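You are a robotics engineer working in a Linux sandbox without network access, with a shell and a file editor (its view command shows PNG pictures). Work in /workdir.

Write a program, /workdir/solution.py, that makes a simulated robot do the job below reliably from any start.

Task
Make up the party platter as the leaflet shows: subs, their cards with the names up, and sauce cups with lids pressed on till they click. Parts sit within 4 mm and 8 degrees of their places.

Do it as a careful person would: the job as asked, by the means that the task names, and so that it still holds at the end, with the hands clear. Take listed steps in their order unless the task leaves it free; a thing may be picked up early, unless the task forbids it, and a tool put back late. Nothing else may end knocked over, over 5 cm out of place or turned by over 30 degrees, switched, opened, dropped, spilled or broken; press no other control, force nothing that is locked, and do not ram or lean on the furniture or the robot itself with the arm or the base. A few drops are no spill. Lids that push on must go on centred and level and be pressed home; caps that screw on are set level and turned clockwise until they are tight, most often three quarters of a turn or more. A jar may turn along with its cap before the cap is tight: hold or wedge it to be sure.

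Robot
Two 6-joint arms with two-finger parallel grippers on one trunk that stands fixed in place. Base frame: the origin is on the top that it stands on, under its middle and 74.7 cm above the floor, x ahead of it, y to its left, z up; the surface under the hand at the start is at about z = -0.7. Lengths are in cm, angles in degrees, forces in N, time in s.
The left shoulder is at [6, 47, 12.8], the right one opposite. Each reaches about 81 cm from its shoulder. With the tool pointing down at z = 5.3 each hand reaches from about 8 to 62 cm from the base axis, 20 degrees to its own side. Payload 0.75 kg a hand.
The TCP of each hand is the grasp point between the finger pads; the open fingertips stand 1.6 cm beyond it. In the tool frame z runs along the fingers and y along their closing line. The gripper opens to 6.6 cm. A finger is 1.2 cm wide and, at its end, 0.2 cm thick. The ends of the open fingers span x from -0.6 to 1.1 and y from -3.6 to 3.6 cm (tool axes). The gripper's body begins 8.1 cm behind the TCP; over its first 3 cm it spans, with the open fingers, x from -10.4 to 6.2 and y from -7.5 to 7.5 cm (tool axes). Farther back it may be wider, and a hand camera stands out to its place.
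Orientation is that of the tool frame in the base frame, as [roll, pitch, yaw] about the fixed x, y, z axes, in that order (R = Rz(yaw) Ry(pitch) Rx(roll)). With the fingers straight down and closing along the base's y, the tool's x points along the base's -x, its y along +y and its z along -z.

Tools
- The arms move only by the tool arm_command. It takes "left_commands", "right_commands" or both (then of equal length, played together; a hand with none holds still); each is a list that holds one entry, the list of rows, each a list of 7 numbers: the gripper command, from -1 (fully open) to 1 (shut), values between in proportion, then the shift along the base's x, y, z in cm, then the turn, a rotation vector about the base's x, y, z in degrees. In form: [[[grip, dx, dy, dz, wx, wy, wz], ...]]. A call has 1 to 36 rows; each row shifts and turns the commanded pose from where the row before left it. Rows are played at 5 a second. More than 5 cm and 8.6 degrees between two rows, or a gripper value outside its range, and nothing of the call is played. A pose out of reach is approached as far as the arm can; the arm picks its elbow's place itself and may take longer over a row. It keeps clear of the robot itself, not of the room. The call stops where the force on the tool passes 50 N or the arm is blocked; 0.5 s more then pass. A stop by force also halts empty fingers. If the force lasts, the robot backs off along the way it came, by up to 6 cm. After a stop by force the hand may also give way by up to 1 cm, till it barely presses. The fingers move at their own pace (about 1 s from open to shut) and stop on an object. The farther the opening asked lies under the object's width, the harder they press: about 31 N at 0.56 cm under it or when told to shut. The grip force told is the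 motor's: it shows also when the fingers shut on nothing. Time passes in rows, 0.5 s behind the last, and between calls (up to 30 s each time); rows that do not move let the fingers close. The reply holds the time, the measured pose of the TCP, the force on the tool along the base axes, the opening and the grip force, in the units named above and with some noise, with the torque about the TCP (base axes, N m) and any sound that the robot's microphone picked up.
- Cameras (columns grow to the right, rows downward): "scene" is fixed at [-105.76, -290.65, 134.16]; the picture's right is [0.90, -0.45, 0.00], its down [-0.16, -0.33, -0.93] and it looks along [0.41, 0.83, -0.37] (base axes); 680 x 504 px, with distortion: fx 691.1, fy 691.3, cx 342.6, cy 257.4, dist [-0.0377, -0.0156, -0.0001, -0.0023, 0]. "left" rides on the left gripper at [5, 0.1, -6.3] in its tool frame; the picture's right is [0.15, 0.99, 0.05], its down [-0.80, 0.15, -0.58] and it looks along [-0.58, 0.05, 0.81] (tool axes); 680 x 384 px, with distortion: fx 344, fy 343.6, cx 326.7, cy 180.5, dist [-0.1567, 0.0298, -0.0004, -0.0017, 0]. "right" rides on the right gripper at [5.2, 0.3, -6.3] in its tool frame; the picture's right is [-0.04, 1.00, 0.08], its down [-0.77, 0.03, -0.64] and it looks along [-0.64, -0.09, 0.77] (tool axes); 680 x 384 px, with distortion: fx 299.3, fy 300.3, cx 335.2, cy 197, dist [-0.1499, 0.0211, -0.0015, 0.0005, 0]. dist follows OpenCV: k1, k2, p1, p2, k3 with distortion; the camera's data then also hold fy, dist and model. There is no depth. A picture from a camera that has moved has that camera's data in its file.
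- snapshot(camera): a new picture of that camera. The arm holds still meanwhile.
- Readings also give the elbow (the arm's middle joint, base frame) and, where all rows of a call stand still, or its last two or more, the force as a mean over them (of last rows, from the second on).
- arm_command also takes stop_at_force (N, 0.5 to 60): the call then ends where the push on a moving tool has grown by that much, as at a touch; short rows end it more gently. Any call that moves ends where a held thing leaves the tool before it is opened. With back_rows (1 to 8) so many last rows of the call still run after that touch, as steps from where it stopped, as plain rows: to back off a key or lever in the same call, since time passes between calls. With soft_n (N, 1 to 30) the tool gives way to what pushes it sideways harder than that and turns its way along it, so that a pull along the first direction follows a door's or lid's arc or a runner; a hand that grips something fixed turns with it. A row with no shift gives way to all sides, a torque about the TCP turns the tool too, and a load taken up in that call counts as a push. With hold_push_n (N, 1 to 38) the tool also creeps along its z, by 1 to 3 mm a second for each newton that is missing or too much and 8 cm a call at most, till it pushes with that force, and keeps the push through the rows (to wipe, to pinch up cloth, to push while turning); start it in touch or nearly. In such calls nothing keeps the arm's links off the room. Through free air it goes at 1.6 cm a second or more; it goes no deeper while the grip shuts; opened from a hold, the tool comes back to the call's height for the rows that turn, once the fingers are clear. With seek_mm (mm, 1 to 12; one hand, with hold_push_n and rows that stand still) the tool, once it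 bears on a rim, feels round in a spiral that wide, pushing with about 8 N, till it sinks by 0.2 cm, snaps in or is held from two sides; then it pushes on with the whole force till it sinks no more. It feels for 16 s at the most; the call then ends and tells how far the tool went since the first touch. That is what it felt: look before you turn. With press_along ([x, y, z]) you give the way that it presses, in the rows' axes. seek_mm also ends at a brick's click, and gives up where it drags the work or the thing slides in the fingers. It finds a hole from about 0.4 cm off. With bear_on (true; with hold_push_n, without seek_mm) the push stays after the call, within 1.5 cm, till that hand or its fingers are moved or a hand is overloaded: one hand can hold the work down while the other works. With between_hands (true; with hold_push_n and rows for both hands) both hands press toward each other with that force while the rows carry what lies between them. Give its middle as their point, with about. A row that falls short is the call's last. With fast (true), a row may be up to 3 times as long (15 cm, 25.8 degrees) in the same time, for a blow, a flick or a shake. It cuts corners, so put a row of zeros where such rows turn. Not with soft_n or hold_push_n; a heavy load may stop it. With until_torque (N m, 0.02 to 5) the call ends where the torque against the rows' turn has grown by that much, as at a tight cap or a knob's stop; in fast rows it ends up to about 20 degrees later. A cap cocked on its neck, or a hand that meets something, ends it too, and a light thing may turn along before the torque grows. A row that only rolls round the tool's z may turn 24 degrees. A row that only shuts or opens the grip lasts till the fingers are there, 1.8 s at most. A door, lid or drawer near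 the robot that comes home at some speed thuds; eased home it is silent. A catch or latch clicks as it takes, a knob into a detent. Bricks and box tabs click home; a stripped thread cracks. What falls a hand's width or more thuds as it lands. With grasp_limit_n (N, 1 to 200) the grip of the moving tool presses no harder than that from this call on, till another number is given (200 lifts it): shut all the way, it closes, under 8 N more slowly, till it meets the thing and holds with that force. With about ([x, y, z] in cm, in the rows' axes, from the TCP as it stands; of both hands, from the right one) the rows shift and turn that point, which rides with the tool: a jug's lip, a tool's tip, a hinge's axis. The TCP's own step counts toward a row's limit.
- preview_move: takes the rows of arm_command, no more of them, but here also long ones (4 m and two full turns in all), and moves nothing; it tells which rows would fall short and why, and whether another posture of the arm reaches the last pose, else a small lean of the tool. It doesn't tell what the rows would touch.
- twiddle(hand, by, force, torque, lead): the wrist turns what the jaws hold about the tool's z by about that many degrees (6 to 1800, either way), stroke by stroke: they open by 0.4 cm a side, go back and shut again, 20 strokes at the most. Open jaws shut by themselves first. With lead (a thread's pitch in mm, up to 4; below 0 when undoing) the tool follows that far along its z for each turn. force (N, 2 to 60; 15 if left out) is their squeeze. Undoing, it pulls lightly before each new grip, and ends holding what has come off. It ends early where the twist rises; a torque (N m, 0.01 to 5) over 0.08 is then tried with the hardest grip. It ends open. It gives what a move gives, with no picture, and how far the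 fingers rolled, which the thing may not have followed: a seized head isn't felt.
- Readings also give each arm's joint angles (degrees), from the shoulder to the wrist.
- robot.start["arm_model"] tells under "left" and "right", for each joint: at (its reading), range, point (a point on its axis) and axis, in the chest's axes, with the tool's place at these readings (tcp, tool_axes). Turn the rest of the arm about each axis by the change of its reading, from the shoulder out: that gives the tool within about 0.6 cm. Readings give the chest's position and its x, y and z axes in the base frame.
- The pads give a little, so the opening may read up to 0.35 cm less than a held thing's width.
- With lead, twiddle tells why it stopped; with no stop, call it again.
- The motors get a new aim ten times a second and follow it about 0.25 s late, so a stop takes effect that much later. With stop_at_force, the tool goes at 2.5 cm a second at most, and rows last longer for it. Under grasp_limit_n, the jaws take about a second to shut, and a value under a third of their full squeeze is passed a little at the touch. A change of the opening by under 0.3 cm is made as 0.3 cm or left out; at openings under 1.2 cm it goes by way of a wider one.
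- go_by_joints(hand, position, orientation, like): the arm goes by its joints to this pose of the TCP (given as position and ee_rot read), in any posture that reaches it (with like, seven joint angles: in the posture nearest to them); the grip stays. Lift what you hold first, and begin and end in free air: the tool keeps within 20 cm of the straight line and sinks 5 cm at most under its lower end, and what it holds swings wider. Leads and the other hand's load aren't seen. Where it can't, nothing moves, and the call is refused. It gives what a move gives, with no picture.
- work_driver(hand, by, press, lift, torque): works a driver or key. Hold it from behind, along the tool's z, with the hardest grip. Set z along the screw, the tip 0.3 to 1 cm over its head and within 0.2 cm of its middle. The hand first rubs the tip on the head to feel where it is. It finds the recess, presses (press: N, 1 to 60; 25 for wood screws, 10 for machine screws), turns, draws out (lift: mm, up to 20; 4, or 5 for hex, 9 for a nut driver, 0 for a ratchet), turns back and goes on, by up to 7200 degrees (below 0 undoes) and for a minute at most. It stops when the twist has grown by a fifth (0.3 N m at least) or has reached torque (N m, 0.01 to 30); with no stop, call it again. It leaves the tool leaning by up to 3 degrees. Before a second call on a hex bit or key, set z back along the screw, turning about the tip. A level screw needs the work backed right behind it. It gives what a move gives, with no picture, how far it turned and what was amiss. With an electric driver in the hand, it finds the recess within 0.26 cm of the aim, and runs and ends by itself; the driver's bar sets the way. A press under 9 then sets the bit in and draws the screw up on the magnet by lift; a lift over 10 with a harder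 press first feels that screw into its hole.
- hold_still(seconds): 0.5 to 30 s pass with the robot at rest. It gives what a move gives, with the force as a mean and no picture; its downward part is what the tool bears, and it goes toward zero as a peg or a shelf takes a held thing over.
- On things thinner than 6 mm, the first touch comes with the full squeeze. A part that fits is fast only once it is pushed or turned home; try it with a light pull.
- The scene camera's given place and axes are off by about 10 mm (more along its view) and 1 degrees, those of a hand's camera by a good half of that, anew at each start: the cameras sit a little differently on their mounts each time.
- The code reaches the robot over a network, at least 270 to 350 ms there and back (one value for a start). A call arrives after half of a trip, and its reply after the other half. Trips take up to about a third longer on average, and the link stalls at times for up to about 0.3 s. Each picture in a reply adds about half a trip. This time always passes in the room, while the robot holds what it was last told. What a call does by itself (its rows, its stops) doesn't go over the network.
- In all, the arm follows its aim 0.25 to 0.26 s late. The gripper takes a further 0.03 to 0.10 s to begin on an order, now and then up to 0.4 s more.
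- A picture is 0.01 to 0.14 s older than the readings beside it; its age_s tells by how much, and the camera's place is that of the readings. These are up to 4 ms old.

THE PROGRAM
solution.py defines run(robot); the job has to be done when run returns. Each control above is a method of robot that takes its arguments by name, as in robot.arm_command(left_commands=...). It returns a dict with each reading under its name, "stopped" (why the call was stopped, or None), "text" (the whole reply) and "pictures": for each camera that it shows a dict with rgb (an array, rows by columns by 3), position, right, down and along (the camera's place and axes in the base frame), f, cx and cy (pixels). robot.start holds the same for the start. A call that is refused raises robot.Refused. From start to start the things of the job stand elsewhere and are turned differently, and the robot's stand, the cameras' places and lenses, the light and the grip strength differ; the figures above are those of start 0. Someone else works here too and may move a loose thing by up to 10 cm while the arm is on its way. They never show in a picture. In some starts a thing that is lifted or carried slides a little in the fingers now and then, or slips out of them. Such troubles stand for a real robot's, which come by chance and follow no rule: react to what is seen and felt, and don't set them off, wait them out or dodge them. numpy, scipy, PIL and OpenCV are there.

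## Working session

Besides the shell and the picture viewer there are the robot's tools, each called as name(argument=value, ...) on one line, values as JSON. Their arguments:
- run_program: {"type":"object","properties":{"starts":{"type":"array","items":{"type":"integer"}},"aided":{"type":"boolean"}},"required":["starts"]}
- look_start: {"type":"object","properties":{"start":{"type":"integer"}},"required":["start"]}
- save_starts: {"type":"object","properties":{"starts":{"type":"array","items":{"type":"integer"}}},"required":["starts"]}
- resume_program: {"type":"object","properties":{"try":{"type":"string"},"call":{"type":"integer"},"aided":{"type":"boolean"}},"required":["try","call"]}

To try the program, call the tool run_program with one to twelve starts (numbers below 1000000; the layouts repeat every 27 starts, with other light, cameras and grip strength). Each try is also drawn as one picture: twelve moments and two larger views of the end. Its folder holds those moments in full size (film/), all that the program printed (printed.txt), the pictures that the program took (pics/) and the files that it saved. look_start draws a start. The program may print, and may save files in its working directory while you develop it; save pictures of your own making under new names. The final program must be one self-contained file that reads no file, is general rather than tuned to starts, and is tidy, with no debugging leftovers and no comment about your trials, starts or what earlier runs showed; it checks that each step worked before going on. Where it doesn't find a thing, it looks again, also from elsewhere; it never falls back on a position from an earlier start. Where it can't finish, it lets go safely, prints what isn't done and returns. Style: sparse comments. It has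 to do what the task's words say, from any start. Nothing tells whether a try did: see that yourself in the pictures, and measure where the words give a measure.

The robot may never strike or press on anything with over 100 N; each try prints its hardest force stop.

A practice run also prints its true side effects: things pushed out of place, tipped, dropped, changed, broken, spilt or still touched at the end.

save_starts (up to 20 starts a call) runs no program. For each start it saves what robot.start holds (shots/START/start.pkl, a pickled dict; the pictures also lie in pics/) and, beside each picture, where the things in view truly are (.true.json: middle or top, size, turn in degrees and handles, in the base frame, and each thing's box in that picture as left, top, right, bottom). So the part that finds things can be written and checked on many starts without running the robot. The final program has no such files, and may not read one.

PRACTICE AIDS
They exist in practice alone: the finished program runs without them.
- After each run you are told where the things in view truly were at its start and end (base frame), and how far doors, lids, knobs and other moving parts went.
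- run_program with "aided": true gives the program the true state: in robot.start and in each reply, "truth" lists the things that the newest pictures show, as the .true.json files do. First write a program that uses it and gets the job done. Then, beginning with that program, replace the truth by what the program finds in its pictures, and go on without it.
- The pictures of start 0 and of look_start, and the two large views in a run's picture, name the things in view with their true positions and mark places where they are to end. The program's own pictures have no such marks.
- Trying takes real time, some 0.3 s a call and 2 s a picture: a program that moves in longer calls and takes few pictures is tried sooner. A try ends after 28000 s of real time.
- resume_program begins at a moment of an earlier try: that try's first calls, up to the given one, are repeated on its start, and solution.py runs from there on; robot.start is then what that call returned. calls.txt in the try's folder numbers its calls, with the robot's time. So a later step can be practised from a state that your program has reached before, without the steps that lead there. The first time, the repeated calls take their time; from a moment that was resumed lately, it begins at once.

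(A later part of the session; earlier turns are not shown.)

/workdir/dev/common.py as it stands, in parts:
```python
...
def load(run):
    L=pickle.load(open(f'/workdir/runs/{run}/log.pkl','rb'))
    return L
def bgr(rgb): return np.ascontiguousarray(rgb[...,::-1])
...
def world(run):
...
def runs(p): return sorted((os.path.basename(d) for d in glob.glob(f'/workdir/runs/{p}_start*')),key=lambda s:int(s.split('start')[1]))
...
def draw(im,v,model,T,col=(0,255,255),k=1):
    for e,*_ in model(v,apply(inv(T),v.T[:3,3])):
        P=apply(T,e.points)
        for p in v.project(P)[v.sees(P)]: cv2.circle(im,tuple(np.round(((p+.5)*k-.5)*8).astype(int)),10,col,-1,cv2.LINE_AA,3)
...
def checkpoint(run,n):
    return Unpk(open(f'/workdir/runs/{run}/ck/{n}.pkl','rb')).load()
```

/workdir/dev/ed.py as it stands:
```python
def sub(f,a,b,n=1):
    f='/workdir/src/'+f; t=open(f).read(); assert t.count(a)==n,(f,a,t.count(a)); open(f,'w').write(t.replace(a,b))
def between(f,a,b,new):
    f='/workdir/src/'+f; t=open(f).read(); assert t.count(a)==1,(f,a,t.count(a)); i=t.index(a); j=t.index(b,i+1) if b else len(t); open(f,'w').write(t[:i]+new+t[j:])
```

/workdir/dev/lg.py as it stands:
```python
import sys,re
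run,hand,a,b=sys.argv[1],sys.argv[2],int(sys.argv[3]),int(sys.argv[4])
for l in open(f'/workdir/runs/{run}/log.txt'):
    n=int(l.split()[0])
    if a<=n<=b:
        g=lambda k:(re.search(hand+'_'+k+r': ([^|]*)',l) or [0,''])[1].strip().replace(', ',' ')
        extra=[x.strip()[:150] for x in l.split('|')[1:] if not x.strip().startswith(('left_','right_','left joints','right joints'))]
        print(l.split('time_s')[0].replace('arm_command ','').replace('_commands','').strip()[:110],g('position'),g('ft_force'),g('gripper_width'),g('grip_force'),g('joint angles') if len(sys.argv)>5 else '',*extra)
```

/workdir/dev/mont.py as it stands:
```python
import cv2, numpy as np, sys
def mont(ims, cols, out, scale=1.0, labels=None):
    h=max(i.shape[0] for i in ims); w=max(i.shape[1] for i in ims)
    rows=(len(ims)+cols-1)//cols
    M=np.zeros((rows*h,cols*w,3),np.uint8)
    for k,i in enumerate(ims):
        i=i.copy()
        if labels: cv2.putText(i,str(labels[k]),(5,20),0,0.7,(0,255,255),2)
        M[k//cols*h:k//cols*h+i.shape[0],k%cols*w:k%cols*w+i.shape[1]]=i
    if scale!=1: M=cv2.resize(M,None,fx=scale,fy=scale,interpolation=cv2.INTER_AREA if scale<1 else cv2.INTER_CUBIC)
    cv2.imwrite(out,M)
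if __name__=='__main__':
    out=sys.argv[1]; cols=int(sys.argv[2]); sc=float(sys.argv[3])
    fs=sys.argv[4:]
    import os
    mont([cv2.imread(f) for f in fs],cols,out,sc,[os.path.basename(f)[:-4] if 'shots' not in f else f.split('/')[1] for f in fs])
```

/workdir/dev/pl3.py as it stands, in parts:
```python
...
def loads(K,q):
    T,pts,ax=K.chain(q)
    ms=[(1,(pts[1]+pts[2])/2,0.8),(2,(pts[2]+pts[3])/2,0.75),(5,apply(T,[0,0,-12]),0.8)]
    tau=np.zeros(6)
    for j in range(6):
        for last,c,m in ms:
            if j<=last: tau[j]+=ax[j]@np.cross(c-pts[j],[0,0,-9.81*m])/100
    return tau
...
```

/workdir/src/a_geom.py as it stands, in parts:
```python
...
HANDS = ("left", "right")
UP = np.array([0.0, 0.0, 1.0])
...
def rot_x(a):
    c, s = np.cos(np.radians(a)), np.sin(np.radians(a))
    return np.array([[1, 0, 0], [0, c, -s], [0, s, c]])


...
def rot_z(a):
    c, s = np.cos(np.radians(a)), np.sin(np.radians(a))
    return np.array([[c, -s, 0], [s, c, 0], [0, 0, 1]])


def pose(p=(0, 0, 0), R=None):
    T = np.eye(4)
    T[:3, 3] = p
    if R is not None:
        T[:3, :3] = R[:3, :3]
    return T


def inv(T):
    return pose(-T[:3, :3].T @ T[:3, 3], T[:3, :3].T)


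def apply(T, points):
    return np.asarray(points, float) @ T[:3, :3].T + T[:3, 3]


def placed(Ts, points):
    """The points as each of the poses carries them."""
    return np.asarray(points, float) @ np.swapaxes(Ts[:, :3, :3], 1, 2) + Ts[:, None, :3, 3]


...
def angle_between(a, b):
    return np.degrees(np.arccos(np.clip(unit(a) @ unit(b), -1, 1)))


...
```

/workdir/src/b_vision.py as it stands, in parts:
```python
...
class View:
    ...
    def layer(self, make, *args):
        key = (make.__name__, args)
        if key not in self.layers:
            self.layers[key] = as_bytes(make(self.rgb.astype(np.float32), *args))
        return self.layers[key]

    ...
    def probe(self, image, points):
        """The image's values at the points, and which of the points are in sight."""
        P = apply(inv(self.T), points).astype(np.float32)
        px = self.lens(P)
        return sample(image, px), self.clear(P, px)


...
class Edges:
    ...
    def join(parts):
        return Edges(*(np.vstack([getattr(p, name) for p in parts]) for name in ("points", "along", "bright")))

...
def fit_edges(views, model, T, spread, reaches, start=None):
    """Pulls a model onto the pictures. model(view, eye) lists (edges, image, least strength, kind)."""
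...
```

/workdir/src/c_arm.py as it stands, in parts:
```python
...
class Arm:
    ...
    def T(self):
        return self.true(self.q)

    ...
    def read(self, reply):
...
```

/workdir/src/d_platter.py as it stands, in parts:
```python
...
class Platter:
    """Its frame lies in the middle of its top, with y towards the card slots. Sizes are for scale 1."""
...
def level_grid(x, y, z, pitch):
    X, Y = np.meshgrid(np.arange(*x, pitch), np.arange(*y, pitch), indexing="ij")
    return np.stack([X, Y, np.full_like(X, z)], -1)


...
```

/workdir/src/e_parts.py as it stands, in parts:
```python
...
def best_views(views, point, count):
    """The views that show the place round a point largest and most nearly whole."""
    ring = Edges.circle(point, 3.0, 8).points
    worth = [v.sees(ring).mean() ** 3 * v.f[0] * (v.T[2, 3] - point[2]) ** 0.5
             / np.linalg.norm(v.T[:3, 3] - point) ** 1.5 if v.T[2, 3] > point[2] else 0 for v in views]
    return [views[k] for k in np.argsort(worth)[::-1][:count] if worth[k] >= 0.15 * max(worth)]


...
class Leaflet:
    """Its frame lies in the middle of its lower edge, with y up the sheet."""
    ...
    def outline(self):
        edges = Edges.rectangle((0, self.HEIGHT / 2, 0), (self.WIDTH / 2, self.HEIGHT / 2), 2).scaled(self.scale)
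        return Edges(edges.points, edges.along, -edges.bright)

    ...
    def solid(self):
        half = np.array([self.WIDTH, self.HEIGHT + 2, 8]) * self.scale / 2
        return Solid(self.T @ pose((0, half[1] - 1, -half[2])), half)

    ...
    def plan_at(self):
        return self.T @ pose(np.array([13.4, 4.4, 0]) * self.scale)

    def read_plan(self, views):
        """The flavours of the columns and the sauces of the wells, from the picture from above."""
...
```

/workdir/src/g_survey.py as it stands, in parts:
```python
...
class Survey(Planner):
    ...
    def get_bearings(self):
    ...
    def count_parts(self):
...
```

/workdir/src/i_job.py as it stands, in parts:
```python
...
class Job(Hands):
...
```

```bash
cd /workdir && grep -n "" runs/028_start6/out.txt | awk -F: '{print}' | sed -n '1,400p' | awk '{n=$1; sub(/^[0-9]+:/,"",n); if (n+0>=165 && n+0<=218) print}' | cut -c1-210; python3 dev/lg.py 028_start6 right 196 216 j | cut -c1-220
```

```text
30:166     confirm turkey sub l 1 82 1.0 [ 0.08 -0.01 -0.09  2.18 -0.32 -0.53] | err [-0.63  0.22  0.01] yaw 2 tilt 14/15
31:169       move 10 [ 0.02 -0.05  0.05  0.05 -0.2   0.32] F [ 0. -0.  2.] 
32:177     platter_in  l 7 140 1.0 [ 0.02 -0.12  0.09  0.19  0.2   0.13] | err [ 0.03 -0.09  0.09] yaw 1 tilt 0/0
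33:177     platter_in  r 7 214 0.94 [-0.02  0.01  0.07  0.21  0.05 -0.06] | err [-0.    0.04  0.07] yaw 1 tilt 0/0
34:177     check_hold turkey sub l 1 79 0.99 [ 0.05 -0.09 -0.06  1.1   0.6   0.27] | err [-0.03 -0.02  0.08] yaw 1 tilt 1/2
35:182       move 3 [-0.05 -0.01 -0.17  0.51  0.26 -0.31] F [-1.  1.  1.] 
36:183       move 2 [-0.02 -0.13  0.12 -0.1   0.05 -0.15] F [ 6. -8. -1.] 
37:183 release w 4.14
38:187     platter_in  l 7 193 1.0 [-0.02 -0.07  0.09  0.22  0.13  0.12] | err [-0.   -0.05  0.09] yaw 1 tilt 0/0
39:187     platter_in  r 7 206 0.92 [-0.02  0.01  0.07  0.22  0.06 -0.05] | err [-0.    0.04  0.07] yaw 1 tilt 0/0
40:187     confirm turkey sub l 1 75 0.99 [-0.04 -0.26  0.07 -0.3  -1.66  0.2 ] | err [0.01 0.01 0.16] yaw 1 tilt 2/0
41:187 make_leg == turkey sub left cost 5.9 last True at [29.72 16.83  3.06] lean 19 t 367.2
42:190     confirm turkey sub l 1 42 1.0 [ 0.08 -0.1   0.19  3.33  0.84  0.5 ] | err [-0.32 -0.28  0.18] yaw 1 tilt 1/0
43:193     confirm turkey sub l 1 79 0.92 [-0.08  0.07 -0.19 -2.84 -0.85 -0.87] | err [-0.4  -0.22 -0.  ] yaw 1 tilt 3/0
44:197       move 9 [-0.02 -0.07 -0.09  0.08 -0.06  0.14] F [-0. -1.  2.] 
45:204     platter_in  l 7 90 0.89 [ 0.03  0.01  0.05  0.12 -0.02 -0.22] | err [ 0.03 -0.03  0.05] yaw 1 tilt 0/0
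46:204     platter_in  r 7 163 0.85 [ 0.    0.08  0.05  0.17  0.06 -0.16] | err [-0.    0.03  0.05] yaw 1 tilt 0/0
47:204     check_hold turkey sub l 1 83 0.97 [ 0.04 -0.03 -0.1  -0.06  0.54  0.3 ] | err [ 0.04 -0.05 -0.01] yaw 1 tilt 1/1
48:205       move OFF 4 [-0.1   0.12 -0.72  0.71  0.7   0.04] F [-2.  5.  1.] 
49:206       move OFF 1 [-0.08  0.23 -0.86  1.05  0.57  0.01] F [ 1. -1. -3.] 
50:207       move OFF 1 [ 0.08  0.14 -0.84  0.64  0.17  0.07] F [  7. -11.  -2.] 
51:209       move 3 [ 0.04  0.03 -0.09  0.1   0.07  0.11] F [ 6. -9. -1.] 
52:210       move 2 [-0.02  0.18 -0.15  0.47  0.12 -0.07] F [-0.  1.  3.] 
53:210 release w 4.0
54:212       move OFF 7 [-0.12  0.21 -2.04  1.75  1.18 -0.09] F [  8. -13.  -7.] 
55:214     platter_in  l 7 61 0.26 [ 0.66 -0.65 -0.    0.08  0.05 -0.11] | err [ 1.46 -2.3  -2.8 ] yaw 1 tilt 0/0
56:214     platter_in  r 7 43 0.21 [ 0.66 -0.65  0.02 -0.01 -0.   -0.27] | err [ 1.46 -2.3  -2.78] yaw 1 tilt 0/0
58:214 make_leg == turkey sub right cost 8.7 last True at [39.75 -6.89  2.26] lean 0 t 429.7
59:217     confirm turkey sub r 2 0 0.0 [0. 0. 0. 0. 0. 0.] | err [  0.23 -17.8   -0.91] yaw -2 tilt 0/3
60:217 find_again 
196 {'left': (3, -1.0)} None [27.07 -48.94 22.5] [-0.6 -0.6 -2.4] 6.59 0.1 [-3.9 -12.8 0.0 107.7 -1.5 108.5 3.3] head pan, tilt: [-11.6, 59.9]
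197 {'left': (11, -1.0)} None [27.07 -48.94 22.5] [0.1 1.6 -2.5] 6.59 0.2 [-3.9 -12.8 0.0 107.7 -1.5 108.5 3.3] head pan, tilt: [-11.6, 59.9]
198 {'left': (4, 1.0), 'grasp_limit_n': 4.0} None [27.07 -48.94 22.51] [0.2 1.1 -2.0] 6.59 0.0 [-3.9 -12.8 0.0 107.7 -1.5 108.5 3.3] head pan, tilt: [-11.6, 59.9]
199 {'left': (5, 1.0)} None [27.07 -48.94 22.51] [0.1 0.7 -2.7] 6.59 0.0 [-3.9 -12.8 0.0 107.7 -1.5 108.5 3.3] head pan, tilt: [-11.6, 59.9]
200 {'left': (23, 1.0)} None [27.04 -49.0 22.46] [0.2 0.6 -2.7] 6.59 0.1 [-4.0 -12.8 0.0 107.7 -1.6 108.5 3.2] head pan, tilt: [-11.6, 59.9]
201 {'left': (3, 1.0)} None [27.04 -49.0 22.46] [0.7 1.9 -2.1] 6.59 0.0 [-4.0 -12.8 0.0 107.7 -1.6 108.5 3.2] head pan, tilt: [-11.6, 59.9]
202 {'right': (18, -1.0)} None [26.65 -11.14 14.24] [0.0 -5.1 -0.9] 6.59 0.1 [77.6 5.1 0.0 110.1 -45.8 60.7 93.8] head pan, tilt: [-11.6, 59.9]
203 snapshot {'camera': 'right'} None taken     
204 snapshot {'camera': 'left'} None taken     
205 {'left': (5, 1.0)} None [26.65 -11.14 14.24] [0.7 -5.0 0.5] 6.59 0.2 [77.6 5.1 0.0 110.1 -45.8 60.7 93.8] head pan, tilt: [-11.6, 59.9]
206 {'left': (3, 1.0)} None [26.65 -11.14 14.24] [0.3 -5.8 -0.1] 6.59 0.1 [77.6 5.1 0.0 110.1 -45.8 60.7 93.8] head pan, tilt: [-11.6, 59.9]
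207 {'left': (3, 1.0)} None [26.65 -11.14 14.24] [-0.8 -5.0 -0.6] 6.59 0.2 [77.6 5.1 0.0 110.1 -45.8 60.7 93.8] head pan, tilt: [-11.6, 59.9]
208 {'left': (3, 1.0)} None [26.65 -11.14 14.24] [-0.9 -4.7 -1.0] 6.59 0.0 [77.6 5.1 0.0 110.1 -45.8 60.7 93.8] head pan, tilt: [-11.6, 59.9]
209 {'left': (5, 1.0)} None [26.65 -11.14 14.24] [0.5 -5.2 -0.2] 6.59 0.0 [77.6 5.1 0.0 110.1 -45.8 60.7 93.8] head pan, tilt: [-11.6, 59.9]
210 {'left': (4, 1.0)} None [26.65 -11.14 14.24] [-0.6 -5.0 -1.2] 6.59 0.1 [77.6 5.1 0.0 110.1 -45.8 60.7 93.8] head pan, tilt: [-11.6, 59.9]
211 {'left': (1, -1.0)} None [26.65 -11.14 14.24] [-0.1 -5.0 -1.2] 6.59 0.0 [77.6 5.1 0.0 110.1 -45.8 60.7 93.8] head pan, tilt: [-11.6, 59.9]
212 {'left': (8, -1.0)} None [26.65 -11.14 14.24] [-0.4 -5.2 0.6] 6.59 0.0 [77.6 5.1 0.0 110.1 -45.8 60.7 93.8] head pan, tilt: [-11.6, 59.9]
213 snapshot {'camera': 'left'} None taken     
214 snapshot {'camera': 'right'} None taken     
215 {'left': (26, -1.0)} None [26.65 -11.14 14.24] [0.4 -4.9 -0.7] 6.59 0.0 [77.7 5.1 0.0 110.1 -45.9 60.7 93.8] head pan, tilt: [-11.6, 59.9]
216 {'right': (14, -1.0)} None [39.45 -8.71 9.13] [-5.2 -6.9 -0.9] 6.59 0.1 [49.1 38.4 0.0 58.6 -0.6 89.5 22.5] head pan, tilt: [-11.6, 59.9]
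```

```bash
cd /workdir && python3 dev/lg.py 028_start6 left 196 216 j | sed 's/head pan.*//' | cut -c1-200; ls runs/028_start6/ov | sed -n '1,200p' | grep -E "^02(0|1)" ; python3 dev/mont.py /tmp/m.png 2 0.9 runs/028_start6/ov/020[34]_platter_in.jpg runs/028_start6/ov/021[34]_platter_in.jpg
```

```text
196 {'left': (3, -1.0)} None [28.08 15.3 8.57] [-0.2 -0.7 -0.6] 6.55 0.1 [64.0 4.7 0.0 115.3 -22.5 50.7 87.5] 
197 {'left': (11, -1.0)} None [29.4 15.18 4.18] [-0.7 -0.8 2.2] 6.55 0.1 [62.0 10.6 0.0 117.0 -24.7 43.3 89.3] 
198 {'left': (4, 1.0), 'grasp_limit_n': 4.0} None [29.44 15.38 4.05] [-0.7 -0.1 3.8] 4.1 9.7 [61.8 10.7 0.0 117.2 -24.6 43.2 89.3] 
199 {'left': (5, 1.0)} None [29.48 15.48 6.26] [-1.0 0.2 -4.5] 4.0 3.8 [61.7 8.3 0.0 115.4 -22.9 47.6 87.1] 
200 {'left': (23, 1.0)} None [39.23 -8.29 5.53] [1.1 -1.2 1.3] 4.0 3.5 [58.5 53.6 0.0 39.3 1.8 67.0 -9.4] 
201 {'left': (3, 1.0)} None [39.24 -8.43 6.03] [-6.1 9.7 -1.4] 4.0 3.6 [58.5 53.5 0.0 38.6 2.0 67.3 -9.4] 
202 {'right': (18, -1.0)} None [39.24 -8.43 6.04] [-6.3 9.1 -1.6] 4.0 4.1 [58.5 53.5 0.0 38.6 2.0 67.4 -9.4] 
203 snapshot {'camera': 'right'} None taken     
204 snapshot {'camera': 'left'} None taken     
205 {'left': (5, 1.0)} None [39.15 -8.34 4.3] [-1.9 4.7 0.8] 4.0 3.5 [58.6 54.6 0.0 39.6 1.7 66.2 -9.8] 
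206 {'left': (3, 1.0)} None [39.17 -8.24 4.16] [0.6 0.9 -2.0] 4.0 3.4 [58.6 54.6 0.0 39.9 1.4 66.2 -9.8] 
207 {'left': (3, 1.0)} None [39.33 -8.34 4.18] [8.7 -12.6 -1.4] 4.0 3.7 [58.6 54.5 0.0 40.1 1.3 65.5 -9.8] 
208 {'left': (3, 1.0)} None [39.38 -8.53 4.69] [5.6 -9.3 -1.5] 4.0 3.9 [58.6 54.2 0.0 39.9 1.4 65.3 -9.8] 
209 {'left': (5, 1.0)} None [39.28 -8.43 4.12] [6.0 -9.2 -0.7] 4.0 3.8 [58.6 54.2 0.0 41.0 1.5 64.4 -9.8] 
210 {'left': (4, 1.0)} None [39.22 -8.3 3.48] [-5.2 9.0 1.0] 4.0 2.9 [58.6 54.3 0.0 42.0 1.4 63.7 -10.0] 
211 {'left': (1, -1.0)} None [39.19 -8.29 3.38] [-2.4 7.4 2.7] 4.97 0.1 [58.6 54.4 0.0 41.8 1.4 63.8 -10.0] 
212 {'left': (8, -1.0)} None [38.51 -6.71 6.07] [7.5 -13.3 -6.9] 5.0 0.0 [58.4 49.8 0.0 45.0 1.5 67.4 -10.2] 
213 snapshot {'camera': 'left'} None taken     
214 snapshot {'camera': 'right'} None taken     
215 {'left': (26, -1.0)} None [28.6 48.34 21.81] [4.8 0.3 1.6] 6.59 0.0 [-2.2 -13.8 0.0 108.5 -1.4 102.4 0.9] 
216 {'right': (14, -1.0)} None [28.6 48.34 21.82] [5.0 0.7 0.7] 6.59 0.1 [-2.2 -13.9 0.0 108.5 -1.3 102.4 0.9] 
0203_check_hold.jpg
0203_platter_in.jpg
0204_check_hold.jpg
0204_platter_in.jpg
0213_platter_in.jpg
0214_platter_in.jpg
0217_confirm.jpg
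```

View /tmp/m.png

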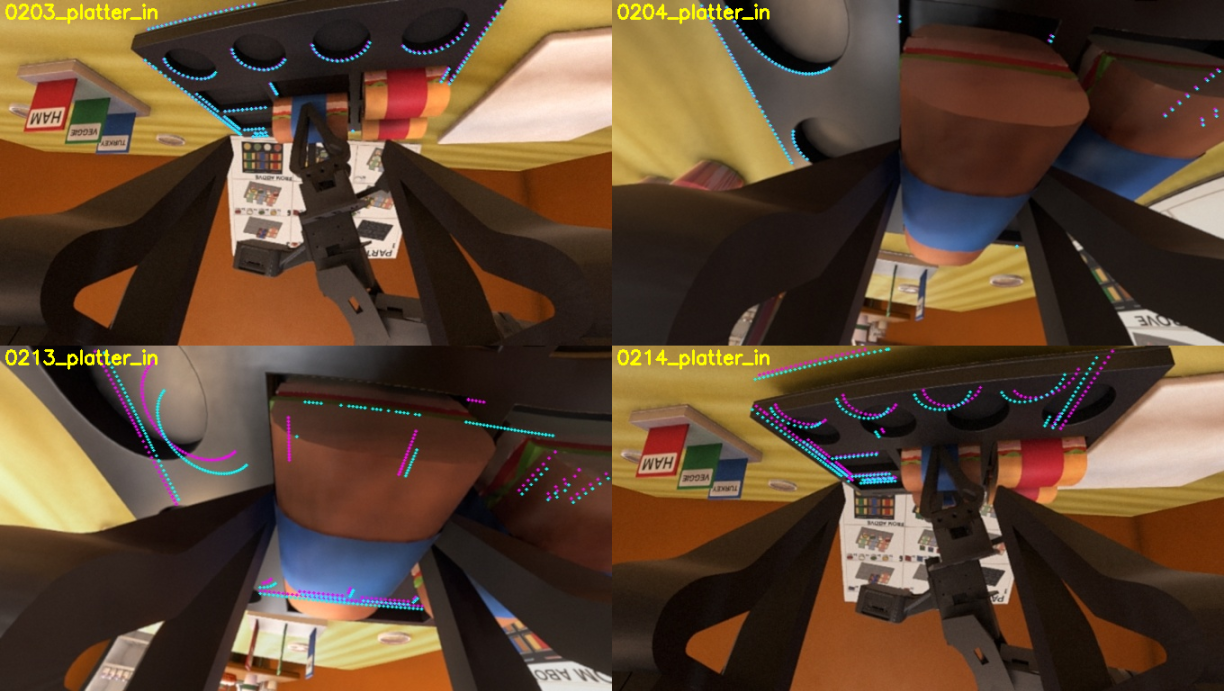

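```bash
cd /workdir/dev && cat > t1.py <<'E'
from common import *
import re
def reading(run,n):
    for l in open(f'/workdir/runs/{run}/log.txt'):
        if int(l.split()[0])==n:
            r={'text':''}
            for k,v in re.findall(r'((?:left|right)_[a-z_ ]+): (\[[^\]]*\]|[-\d.]+)',l): r[k]=json.loads(v)
            return r
if __name__=='__main__':
    job,steps,n=checkpoint('028_start6',187)
    a=job.arms[0]
    for n in (182,183,184,197,209,210,211,212):
        a.read(reading('028_start6',n)); P=inv(job.platter.T)
        tips=apply(P@a.T,[(x,s*(a.width/2+.17),1.61) for x in(-.14,.86) for s in(1,-1)])
        print(n,a.width,tips.ravel(),'lean',angle_between(a.T[:3,2],-UP).round())
    print(np.array(Platter.POCKETS)[1]*job.platter.scale,3.005*job.platter.scale)
E
python3 t1.py; cat /workdir/runs/028_start6/calls.txt | sed -n 200,206p | cut -c1-300
```

```text
182 4.14 [-0.03  3.27  0.75 -0.    7.75  0.75  0.85  3.26  1.22  0.88  7.74  1.22] lean 28.0
183 4.14 [0.12 3.25 0.47 0.14 7.73 0.47 1.   3.25 0.95 1.02 7.73 0.94] lean 28.0
184 6.55 [0.1  2.05 0.48 0.14 8.93 0.48 0.98 2.04 0.95 1.02 8.93 0.95] lean 28.0
197 6.55 [-28.87   0.13   1.09 -22.12  -1.2    1.48 -29.03  -0.8    0.77 -22.28  -2.13   1.16] lean 19.0
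209 4.0 [ 0.69  1.08  1.    0.69 -3.26  0.94 -0.26  1.09  0.69 -0.26 -3.25  0.63] lean 18.0
210 4.0 [ 0.53  1.08  0.36  0.52 -3.26  0.3  -0.42  1.09  0.06 -0.43 -3.25 -0.  ] lean 18.0
211 4.97 [ 0.52  1.55  0.28  0.5  -3.76  0.2  -0.43  1.56 -0.02 -0.45 -3.75 -0.1 ] lean 17.0
212 5.0 [-1.25  1.46  2.97 -1.28 -3.88  2.93 -2.22  1.47  2.71 -2.25 -3.87  2.67] lean 15.0
[[ 0.    5.56  0.  ]
 [ 0.   -1.15  0.  ]] 2.74309425614683
200 403.7 s arm_command
201 405.2 s arm_command
202 409.8 s arm_command
203 410.2 s snapshot
204 410.8 s snapshot
205 413.1 s arm_command
206 414.6 s arm_command
```

```bash
cd /workdir && cat runs/028_start3/out.txt | cut -c1-200 | head -20; ls runs/028_start3/pics/*.png | tail -6; ls runs/028_start3; python3 dev/mont.py /tmp/m.png 2 0.8 $(ls runs/028_start3/pics/*.png | tail -4)
```

```text
Traceback (most recent call last):
  File "solution.py", line 2127, in run
    job = Job(spy); job.get_bearings(); job.take_stock(); steps = job.plan_steps()
                                                                  ~~~~~~~~~~~~~~^^
  File "solution.py", line 1925, in plan_steps
    (columns, sauces), scale = self.read_leaflet(), self.platter.scale
                               ~~~~~~~~~~~~~~~~~^^
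  File "solution.py", line 1606, in read_leaflet
    raise Failure("the leaflet can't be read")
<run_path>.Failure: the leaflet can't be read
runs/028_start3/pics/130_left.png
runs/028_start3/pics/133_left.png
runs/028_start3/pics/137_right.png
runs/028_start3/pics/141_left.png
runs/028_start3/pics/144_right.png
runs/028_start3/pics/148_left.png
calls.txt
film
film.png
log.txt
out.txt
pics
printed.txt
solution.py
```

View /tmp/m.png

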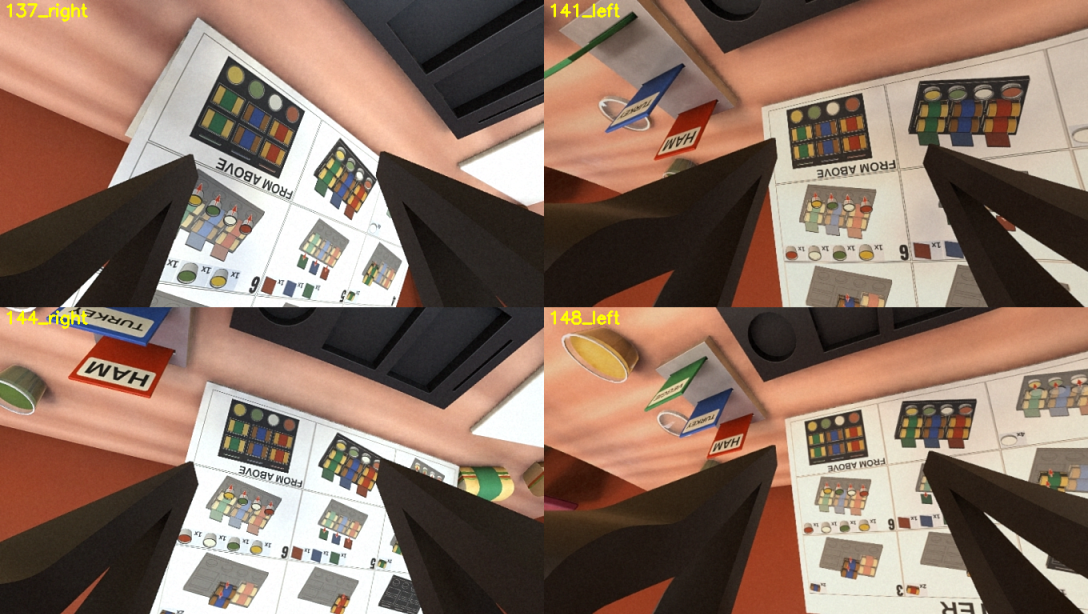

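```bash
cd /workdir/dev && cat ../runs/028_start3/pics/137_right.json; ls ../runs/028_start3/pics | head -8; ls ../shots | wc -l; cat > replay.py <<'E'
from common import *
import re
class Replay:
    class Refused(Exception): pass
    def __init__(s,run):
        s.run=run; s.lines=[l for l in open(f'/workdir/runs/{run}/log.txt')]; s.k=0
        p=f'/workdir/runs/{run}/start.pkl'
        s.start=pickle.load(open(p if os.path.exists(p) else f'/workdir/shots/{run.split("start")[1]}/start.pkl','rb'))
        s.files={}
        for h in HANDS:
            shots=[k for k,l in enumerate(s.lines) if l.split()[1]=='snapshot' and h in l]
            files=sorted(glob.glob(f'/workdir/runs/{run}/pics/*_{h}.png'),key=lambda f:int(os.path.basename(f).split('_')[0]))
            s.files.update(zip(shots,files[-len(shots):]))
    def arm_command(s,**k):
        if s.k not in s.files:
            s.last={'text':'','stopped':None}
            for a,v in re.findall(r'((?:left|right)_[a-z_ ]+): (\[[^\]]*\]|[-\d.]+)',s.lines[s.k]): s.last[a]=json.loads(v)
            s.k+=1
        return s.last
    def snapshot(s,camera):
        while s.k not in s.files: s.k+=1; assert s.k<len(s.lines)
        f=s.files[s.k]; s.k+=1; assert camera in f
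        j=json.load(open(f[:-3]+'json')); j['rgb']=cv2.imread(f)[...,::-1]
        return {'pictures':{camera:j}}
E
cat > t2.py <<'E'
from replay import *
run=sys.argv[1]
r=Replay(run); job=Job(r); job.get_bearings()
L=job.leaflet; print(L.scale,L.T,L.fit.hits,L.fit.share, job.platter.T[:3,3])
print(job.count_parts()); 
for p in job.parts: print(p,p.at,p.fit.hits,round(p.fit.share,2))
ims=[]
y=job.platter.T[1,3]
for v in [v for dy in (12,-12) for v in best_views(job.views,np.array([58,y+dy,6]),3)]:
    im=bgr(v.rgb); draw(im,v,L.model,L.T,(255,0,255)); f=f'/tmp/a{len(ims)}.png'; cv2.imwrite(f,im); ims.append(f)
os.system('python3 mont.py /tmp/m.png 3 0.6 '+' '.join(ims))
E
python3 t2.py 028_start3
```

```text
{"position": [44.15, -6.39, 18.28], "right": [-0.6341, 0.7711, -0.0582], "down": [0.3868, 0.3814, 0.8396], "along": [0.6696, 0.5099, -0.54], "f": 305.5, "cx": 339.6, "cy": 187.8, "fy": 305.5, "dist": [-0.0894, 0.0121, 0.0004, 0.0002, 0], "model": "radial", "age_s": 0.044}000_left.json
000_left.png
000_right.json
000_right.png
000_scene.json
000_scene.png
003_left.json
003_left.png
100
0.905 [[-0.01  0.5  -0.86 55.3 ]
 [-1.   -0.01  0.01 16.98]
 [-0.    0.86  0.5   0.29]
 [ 0.    0.    0.    1.  ]] 292 0.8768768768768769 [30.83  7.72  1.56]
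True
ham sub [32.88 44.56  3.56] 216 0.99
ham sub [15.97 35.07  2.36] 213 0.93
turkey sub [48.41 52.98  2.29] 245 1.0
turkey sub [30.07 25.81  3.49] 236 0.92
veggie sub [56.39 40.92  2.29] 236 0.95
veggie sub [26.79 38.04  3.52] 196 0.94
ham card [ 51.72 -12.65   4.19] 240 0.82
turkey card [ 46.91 -12.83   4.16] 354 0.93
veggie card [ 42.11 -13.     4.15] 304 0.92
honey mustard cup [ 37.15 -21.     1.58] 240 1.0
marinara cup [ 27.16 -18.97   1.63] 240 1.0
garlic cup [ 18.79 -15.97   1.66] 221 0.94
pesto cup [ 63.06 -28.08   1.56] 214 0.92
sauce lid [ 26.01 -28.43   0.23] 240 1.0
sauce lid [ 18.38 -37.04   0.24] 240 1.0
sauce lid [ 10.75 -27.53   0.24] 238 0.99
sauce lid [ 49.93 -25.19   0.16] 227 0.95
```

View /tmp/m.png

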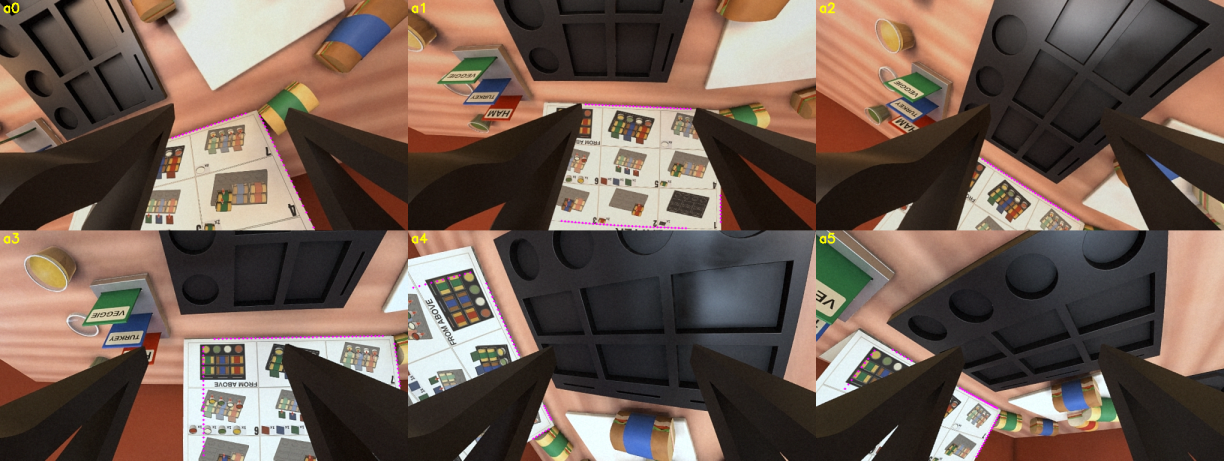

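```bash
cd /workdir && ls runs/*/log.pkl | sed 's/runs.//; s/.log.pkl//' | tr '\n' ' '; cat dev/plan1.py; du -sh runs; df -h . | tail -1
```

```text
004_start0 005_start0 006_start0 006_start10 006_start13 006_start24 006_start3 006_start5 007_start0 007_start16 008_start0 008_start13 008_start16 008_start5 009_start0 009_start16 013_start1 013_start2 013_start27 013_start3 013_start4 013_start5 013_start6 013_start7 013_start8 014_start11 014_start12 014_start13 014_start14 014_start15 014_start16 014_start17 014_start9 014_start91 015_start18 015_start19 015_start20 015_start21 015_start22 015_start24 015_start25 015_start26 015_start77 016_start0 017_start0 018_start0 019_start0 from common import *
import multiprocessing as mp, time
cv2.setNumThreads(1)
def one(n):
    j=pickle.load(open(f'/tmp/stock/{n}.pkl','rb')); j.failed_at=[]; pl=j.platter; s=pl.scale; t0=time.time(); out=[]
    seat=lambda K,c,dz=0: pl.T@pose((np.array(c)+(K.HALF[2]-pl.DEPTH+dz)*UP)*s)
    steps=[[(Sub,f,seat(Sub,c)) for c in col] for f,col in zip(FLAVOURS,pl.POCKETS)]+[[(Card,f,seat(Card,c)) for f,c in zip(FLAVOURS,pl.SLOTS)]]
    steps+=[[(Cup,f,seat(Cup,c))] for f,c in zip(SAUCES,pl.WELLS)]+[[(Lid,None,seat(Cup,c,1.85))] for c in pl.WELLS]
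    for step in steps:
        while step:
            legs=[min((j.route(p,g) for p in j.parts if isinstance(p,K) and p.flavour==f and p.seat is None),key=lambda l:l.cost) for K,f,g in (step if step[0][0] is Card else step[:1])]
            k=np.argmax([l.cost for l in legs]); leg=legs[k]; K,f,g=step.pop(k); p=leg.part; w=K.__name__[:2]+f'{leg.cost:.0f}:'
            for _ in range(5):
                T=p.T@leg.grasp
                w+=leg.arm.name[0].upper()+f'{angle_between(T[:3,2],-UP)*-np.sign(T[2,0]):.0f}'
                if leg.stop is None: w+='H'; break
                if leg.last or leg.cost>99: break
                p.T=leg.stop; w+='w'*int(leg.stop[2,3]>pl.table+4.25*s); leg=j.route(p,g)
            p.T=g; p.seat=1; out.append(w.replace('-0','0'))
    return f'{n} {time.time()-t0:.0f}s '+' '.join(out)
if __name__=='__main__':
    with mp.Pool(2) as pool:
        for o in pool.imap(one,sys.argv[1:] or sorted(int(f[:-4]) for f in os.listdir('/tmp/stock'))): print(o,flush=True)
3.7G	runs
/dev/vda        252G  5.7G   76G   7% /
```

```bash
cd /workdir/dev && cat > e1.py <<'E'
from ed import *
between('e_parts','    def __init__(self, views, platter):\n        self.scale, self.T = 0.97','    def outline(self):','''    def __init__(self, views, platter):
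        self.scale, self.T = 0.97, None
        (_, y, _), foot = platter.T[:3, 3], platter.table + 0.8
        Ts = np.array([pose((x, y + dy, foot), rot_z(yaw - 90) @ rot_x(59))
                       for x in np.arange(44, 68, 1.2) for dy in range(-20, 21, 2) for yaw in range(-16, 17, 4)])
        views = [v for dy in (12, -12) for v in best_views(views, np.array([58, y + dy, foot + 6]), 3)]
        rough, options = Ts[self.contrast(views, self.outline()[::3], Ts, 1.0, 2.0).argmax()], []
        for self.scale in np.arange(0.88, 1.12, 0.025):
            fit = fit_edges(views, self.model, rough, (2, 1, 1.5, 3, 3, 2), (24, 16, 10, 6))
            options.append((fit.merit * self.margin_share(views, fit.T) ** 4, self.scale, fit.T))
        _, self.scale, self.T = max(options, key=lambda option: option[0])

    @staticmethod
    def contrast(views, edges, Ts, white, dark):
        """For each pose, how much whiter it is on the edges' bright side than on their dark side."""
        pairs, score = [placed(Ts, edges.points + d * edges.bright) for d in (white, -dark)], 0
        for view in views:
            (bright, a), (other, b) = (view.probe(view.layer(whitest), P) for P in pairs)
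            score = score + np.sum((bright - other) * a * b, 1)
        return score

    def margin_share(self, views, T):
        """How much of the sheet's margin is no darker than what lies beyond it."""
        edges, tests = self.outline().placed(T), []
        for view in views:
            (inner, a), (outer, b) = (view.probe(view.layer(pale), edges.points + d * edges.bright) for d in (0.25, -0.5))
            tests += list((inner > outer)[a & b])
        return np.sum(tests) / (len(tests) + 1)

''')
between('e_parts','        for view in best_views(views, self.plan_at()[:3, 3], 4):','            if fit.hits > 0.8','''        Ts = self.plan_at() @ np.array([pose(p) for p in level_grid((-5, 5.1), (-2.5, 2.6), 0, 0.5).reshape(-1, 3)])
        for view in best_views(views, self.plan_at()[:3, 3], 4):
            T = Ts[self.contrast([view], frame, Ts, 0.5, 0.5).argmax()]
            fit = fit_edges([view], lambda v, eye: [(frame, v.grey, 25, "step")], T, (1, 1, 1, 2, 2, 2), (10, 6, 4))
''')
E
python3 e1.py; cat > leaf2.py <<'E'
from replay import *
import multiprocessing as mp
cv2.setNumThreads(1)
def one(run):
    if os.path.exists(f'/workdir/runs/{run}/log.pkl'):
        L,arms,views,pl=world(run); lf=Leaflet(views,pl); tr=[t for t in L['truth'] if 'leaf' in t['name'] or 'sheet' in t['name']]
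    else:
        job=Job(Replay(run)); job.get_bearings(); lf,views,pl=job.leaflet,job.views,job.platter; tr=[]
    p=lf.read_plan(views)
    return f"{run} {pl.scale:.3f} {lf.scale:.3f} {lf.T[:3,3]} {p and ''.join(w[0] for w in p[0]+p[1])} {[(t['size']) for t in tr]}"
if __name__=='__main__':
    with mp.Pool(2) as pool:
        for o in pool.imap(one,sum((runs(p) for p in sys.argv[1:]),[])): print(o,flush=True)
E
time python3 leaf2.py 013 014 015 028
```

```text
013_start1 1.014 0.955 [52.61 20.02  0.16] htvmgph []
013_start2 0.989 0.955 [53.15 -8.15 -0.31] htvmgph []
013_start3 1.014 1.005 [55.25 15.12  0.29] htvmgph []
013_start4 1.008 1.005 [57.41  4.85 -0.6 ] htvmgph []
013_start5 0.993 0.980 [50.8  -0.92 -0.03] htvmgph []
013_start6 0.913 0.930 [57.65  0.2  -0.03] htvmgph []
013_start7 0.952 1.055 [ 55.38 -11.26   0.36] htvmgph []
013_start8 0.943 1.030 [51.56  3.38  0.54] htvmgph []
013_start27 0.999 1.055 [51.83 -1.08 -0.33] htvmgph []
014_start9 0.947 0.930 [55.14 -3.28  1.13] None []
014_start11 0.893 1.005 [53.58 -0.8   0.23] htvmgph []
014_start12 0.993 0.980 [53.22  9.86 -0.28] htvmgph []
014_start13 0.977 1.030 [55.49  2.7  -0.15] htvmgph []
014_start14 1.023 0.980 [55.85 11.22 -0.14] htvmgph []
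014_start15 0.954 1.005 [55.65 15.78 -0.11] htvmgph []
014_start16 0.917 1.055 [52.59 -5.34  0.04] htvmgph []
014_start17 0.880 1.005 [56.54 10.86 -0.15] htvmgph []
014_start91 0.979 1.005 [55.83  4.01  0.21] htvmgph []
015_start18 1.016 0.955 [55.88 15.33  0.14] None []
015_start19 0.899 1.030 [55.47  9.76  0.04] htvmgph [[42.9, 19.7, 27.1]]
015_start20 0.939 1.030 [53.84 -2.67 -0.04] htvmgph []
015_start21 1.028 1.005 [56.16 -0.63 -0.11] htvmgph []
015_start22 0.884 1.080 [57.04 12.89 -0.27] htvmgph []
015_start24 0.965 0.930 [57.1   2.31 -0.1 ] htvmgph []
015_start25 0.951 0.930 [58.13 -4.51 -0.4 ] htvmgph []
015_start26 0.995 0.980 [52.66  1.66 -0.32] htvmgph []
015_start77 1.000 0.930 [ 53.41 -16.1    0.28] htvmgph []
028_start1 1.014 0.955 [52.66 20.02  0.14] htvmgph []
028_start2 0.989 0.955 [53.14 -8.19 -0.3 ] htvmgph []
028_start3 1.014 0.905 [55.3  16.98  0.29] None []
028_start4 1.008 1.005 [57.44  4.81 -0.66] htvmgph []
028_start5 0.992 0.980 [50.75 -0.93  0.04] htvmgph []
028_start6 0.913 0.930 [57.56  0.04  0.08] htvmgph []Traceback (most recent call last):
  File "/workdir/dev/e1.py", line 2, in <module>
    between('e_parts','    def __init__(self, views, platter):\n        self.scale, self.T = 0.97','    def outline(self):','''    def __init__(self, views, platter):
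    ~~~~~~~^^^^^^^^^^^^^^^^^^^^^^^^^^^^^^^^^^^^^^^^^^^^^^^^^^^^^^^^^^^^^^^^^^^^^^^^^^^^^^^^^^^^^^^^^^^^^^^^^^^^^^^^^^^^^^^^^^^^^^^^^^^^^^^^^^^^^^^^^^^^^^^^^^^^^^^^^^^
            self.scale, self.T = 0.97, None
            ^^^^^^^^^^^^^^^^^^^^^^^^^^^^^^^
    ...<26 lines>...
    
    
    ''')
    ^^^^
  File "/workdir/dev/ed.py", line 4, in between
    f='/workdir/src/'+f; t=open(f).read(); assert t.count(a)==1,(f,a,t.count(a)); i=t.index(a); j=t.index(b,i+1) if b else len(t); open(f,'w').write(t[:i]+new+t[j:])
                           ~~~~^^^
FileNotFoundError: [Errno 2] No such file or directory: '/workdir/src/e_parts'

real	0m38.650s
user	1m12.007s
sys	0m2.317s
```

```bash
cd /workdir/dev && sed -i "s/'e_parts'/'e_parts.py'/" e1.py && python3 e1.py && time python3 leaf2.py 013 014 015 028 | awk '{print $1,$3,$(NF-1)}' | paste - - - 
```

```text
013_start1 0.955 htvmgph	013_start2 0.980 htvmgph	013_start3 1.005 htvmgph
013_start4 1.005 htvmgph	013_start5 0.980 htvmgph	013_start6 0.930 htvmgph
013_start7 1.055 htvmgph	013_start8 1.030 htvmgph	013_start27 1.055 htvmgph
014_start9 0.930 htvmgph	014_start11 0.980 htvmgph	014_start12 0.980 htvmgph
014_start13 1.030 htvmgph	014_start14 0.980 htvmgph	014_start15 1.005 htvmgph
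014_start16 1.055 htvmgph	014_start17 1.005 htvmgph	014_start91 1.005 htvmgph
015_start18 1.055 htvmgph	015_start19 1.030 19.7,	015_start20 1.030 htvmgph
015_start21 1.005 htvmgph	015_start22 1.080 htvmgph	015_start24 0.930 htvmgph
015_start25 0.930 htvmgph	015_start26 0.955 htvmgph	015_start77 0.930 htvmgph
028_start1 0.955 htvmgph	028_start2 0.955 htvmgph	028_start3 0.980 htvmgph
028_start4 1.005 htvmgph	028_start5 0.980 htvmgph	028_start6 0.930 htvmgph
real	0m36.584s
user	1m9.091s
sys	0m1.893s
```

```bash
cd /workdir && sed -i 's/half = np.array(\[self.WIDTH, self.HEIGHT + 2, 8\])/half = np.array([self.WIDTH + 2, self.HEIGHT + 2, 8])/' src/e_parts.py; for r in 1 5; do grep -B3 find_platter_again runs/028_start$r/out.txt | grep -v "^--" | grep -E "platter_in|check_hold" | cut -c1-150 | awk 'NR<=15'; done; python3 dev/mont.py /tmp/m.png 2 0.9 runs/028_start5/ov/04{79,80,81}_platter_in.jpg runs/028_start1/ov/030{7,8,9}_platter_in.jpg 2>&1 | tail -1; ls runs/028_start5/ov/04[78]*platter* runs/028_start1/ov/030*platter*
```

```text
309     platter_in  l 7 35 0.66 [-0.05 -0.04  0.04 -0.05  0.08  0.05] | err [-0.01 -0.01  0.04] yaw 0 tilt 0/0
309     platter_in  r 7 0 0.0 [-0.05 -0.05  0.04 -0.04  0.1   0.05] | err [-0.01 -0.01  0.04] yaw 0 tilt 0/0
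309     check_hold turkey card l 1 113 0.95 [ 0.02 -0.03 -0.04  0.31 -0.29 -0.37] | err [ 0.05 -0.02  0.08] yaw -0 tilt 0/0
319     platter_in  l 7 34 0.51 [ 0.37 -0.05 -0.1  -0.07  0.64 -0.05] | err [ 0.37 -0.02 -0.1 ] yaw 0 tilt 1/0
319     platter_in  r 7 0 0.0 [ 0.36 -0.07 -0.1  -0.04  0.62  0.04] | err [ 0.36 -0.04 -0.1 ] yaw 0 tilt 1/0
319     check_hold turkey card l 1 128 0.96 [ 0.06  0.02 -0.01  0.37 -0.95  0.06] | err [0.13 0.06 0.03] yaw -1 tilt 1/1
345     platter_in  l 7 34 0.5 [ 0.34 -0.03 -0.1  -0.1   0.59  0.07] | err [ 0.33 -0.01 -0.1 ] yaw -1 tilt 1/0
345     platter_in  r 7 0 0.0 [ 0.33 -0.04 -0.11 -0.07  0.55  0.13] | err [ 0.32 -0.02 -0.11] yaw -1 tilt 1/0
345     check_hold turkey card l 1 124 0.94 [ 0.04  0.03 -0.02  0.63 -0.52 -0.06] | err [0.1  0.03 0.13] yaw -1 tilt 1/1
465     platter_in  l 7 49 0.67 [ 0.27  0.23  0.11 -0.13  1.16  0.32] | err [0.3  0.19 0.11] yaw -0 tilt 1/0
465     platter_in  r 7 0 0.0 [ 0.23  0.2   0.08 -0.11  1.09  0.51] | err [0.27 0.17 0.08] yaw -0 tilt 1/0
465     check_hold turkey card l 1 121 0.91 [-0.03 -0.01 -0.02  0.14  0.42 -0.01] | err [ 0.09 -0.02  0.13] yaw -1 tilt 0/2
544     platter_in  l 7 44 0.69 [0.22 0.21 0.21 0.05 0.37 0.4 ] | err [0.31 0.15 0.21] yaw 0 tilt 0/0
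544     platter_in  r 7 0 0.0 [0.19 0.21 0.19 0.03 0.34 0.51] | err [0.29 0.15 0.19] yaw 0 tilt 0/0
544     check_hold turkey card l 1 114 0.96 [ 0.01 -0.01 -0.03  0.24 -0.04 -0.1 ] | err [0.07 0.03 0.1 ] yaw -0 tilt 0/1
481     platter_in  r 7 34 0.72 [0.01 0.01 0.02 0.11 0.1  0.01] | err [-0.02 -0.01  0.02] yaw 0 tilt 0/0
481     platter_in  l 7 0 0.0 [0.01 0.01 0.02 0.1  0.09 0.02] | err [-0.02 -0.01  0.02] yaw 0 tilt 0/0
481     check_hold veggie card r 1 151 0.99 [-0.   -0.03  0.04  0.17 -0.01 -0.08] | err [0.1  0.07 0.  ] yaw 1 tilt 0/0
491     platter_in  r 7 31 0.67 [-0.05 -0.02  0.03  0.16  0.07  0.11] | err [-0.01 -0.01  0.03] yaw 0 tilt 0/0
491     platter_in  l 7 0 0.0 [-0.05 -0.02  0.03  0.15  0.06  0.11] | err [-0.01 -0.01  0.03] yaw 0 tilt 0/0
491     check_hold veggie card r 1 149 0.97 [ 0.    0.01  0.01  0.06 -0.09  0.02] | err [0.13 0.1  0.05] yaw 0 tilt 0/0
501     platter_in  r 7 31 0.62 [-0.03 -0.03  0.03  0.14  0.07  0.09] | err [-0.02 -0.03  0.03] yaw 0 tilt 0/0
501     platter_in  l 7 0 0.0 [-0.03 -0.03  0.03  0.13  0.07  0.09] | err [-0.03 -0.03  0.03] yaw 0 tilt 0/0
501     check_hold veggie card r 1 148 0.97 [ 0.01  0.02 -0.01  0.22 -0.14  0.04] | err [0.07 0.09 0.06] yaw 1 tilt 0/0
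511     platter_in  r 7 31 0.69 [-0.07  0.02  0.01  0.08  0.03  0.3 ] | err [-0.05  0.02  0.01] yaw 1 tilt 0/0
511     platter_in  l 7 0 0.0 [-0.07  0.02  0.02  0.06  0.01  0.3 ] | err [-0.05  0.02  0.02] yaw 1 tilt 0/0
511     check_hold veggie card r 1 149 0.99 [ 0.01  0.01  0.01  0.12 -0.13  0.04] | err [0.12 0.12 0.04] yaw 1 tilt 0/1
521     platter_in  r 7 31 0.66 [-0.05 -0.05  0.03  0.08  0.1  -0.  ] | err [-0.03 -0.03  0.03] yaw 0 tilt 0/0
521     platter_in  l 7 0 0.0 [-0.05 -0.04  0.03  0.07  0.09  0.  ] | err [-0.03 -0.03  0.03] yaw 0 tilt 0/0
521     check_hold veggie card r 1 147 0.97 [-0.02 -0.03  0.02 -0.24  0.21 -0.06] | err [0.11 0.14 0.06] yaw 0 tilt 1/1
AttributeError: 'NoneType' object has no attribute 'shape'
runs/028_start1/ov/0308_platter_in.jpg
runs/028_start1/ov/0309_platter_in.jpg
runs/028_start5/ov/0480_platter_in.jpg
runs/028_start5/ov/0481_platter_in.jpg
runs/028_start5/ov/0485_platter_in.jpg
```

```bash
cd /workdir && python3 dev/mont.py /tmp/m.png 2 0.9 runs/028_start5/ov/04{80,81}_platter_in.jpg runs/028_start1/ov/030{8,9}_platter_in.jpg
```

```text
(no output)
```

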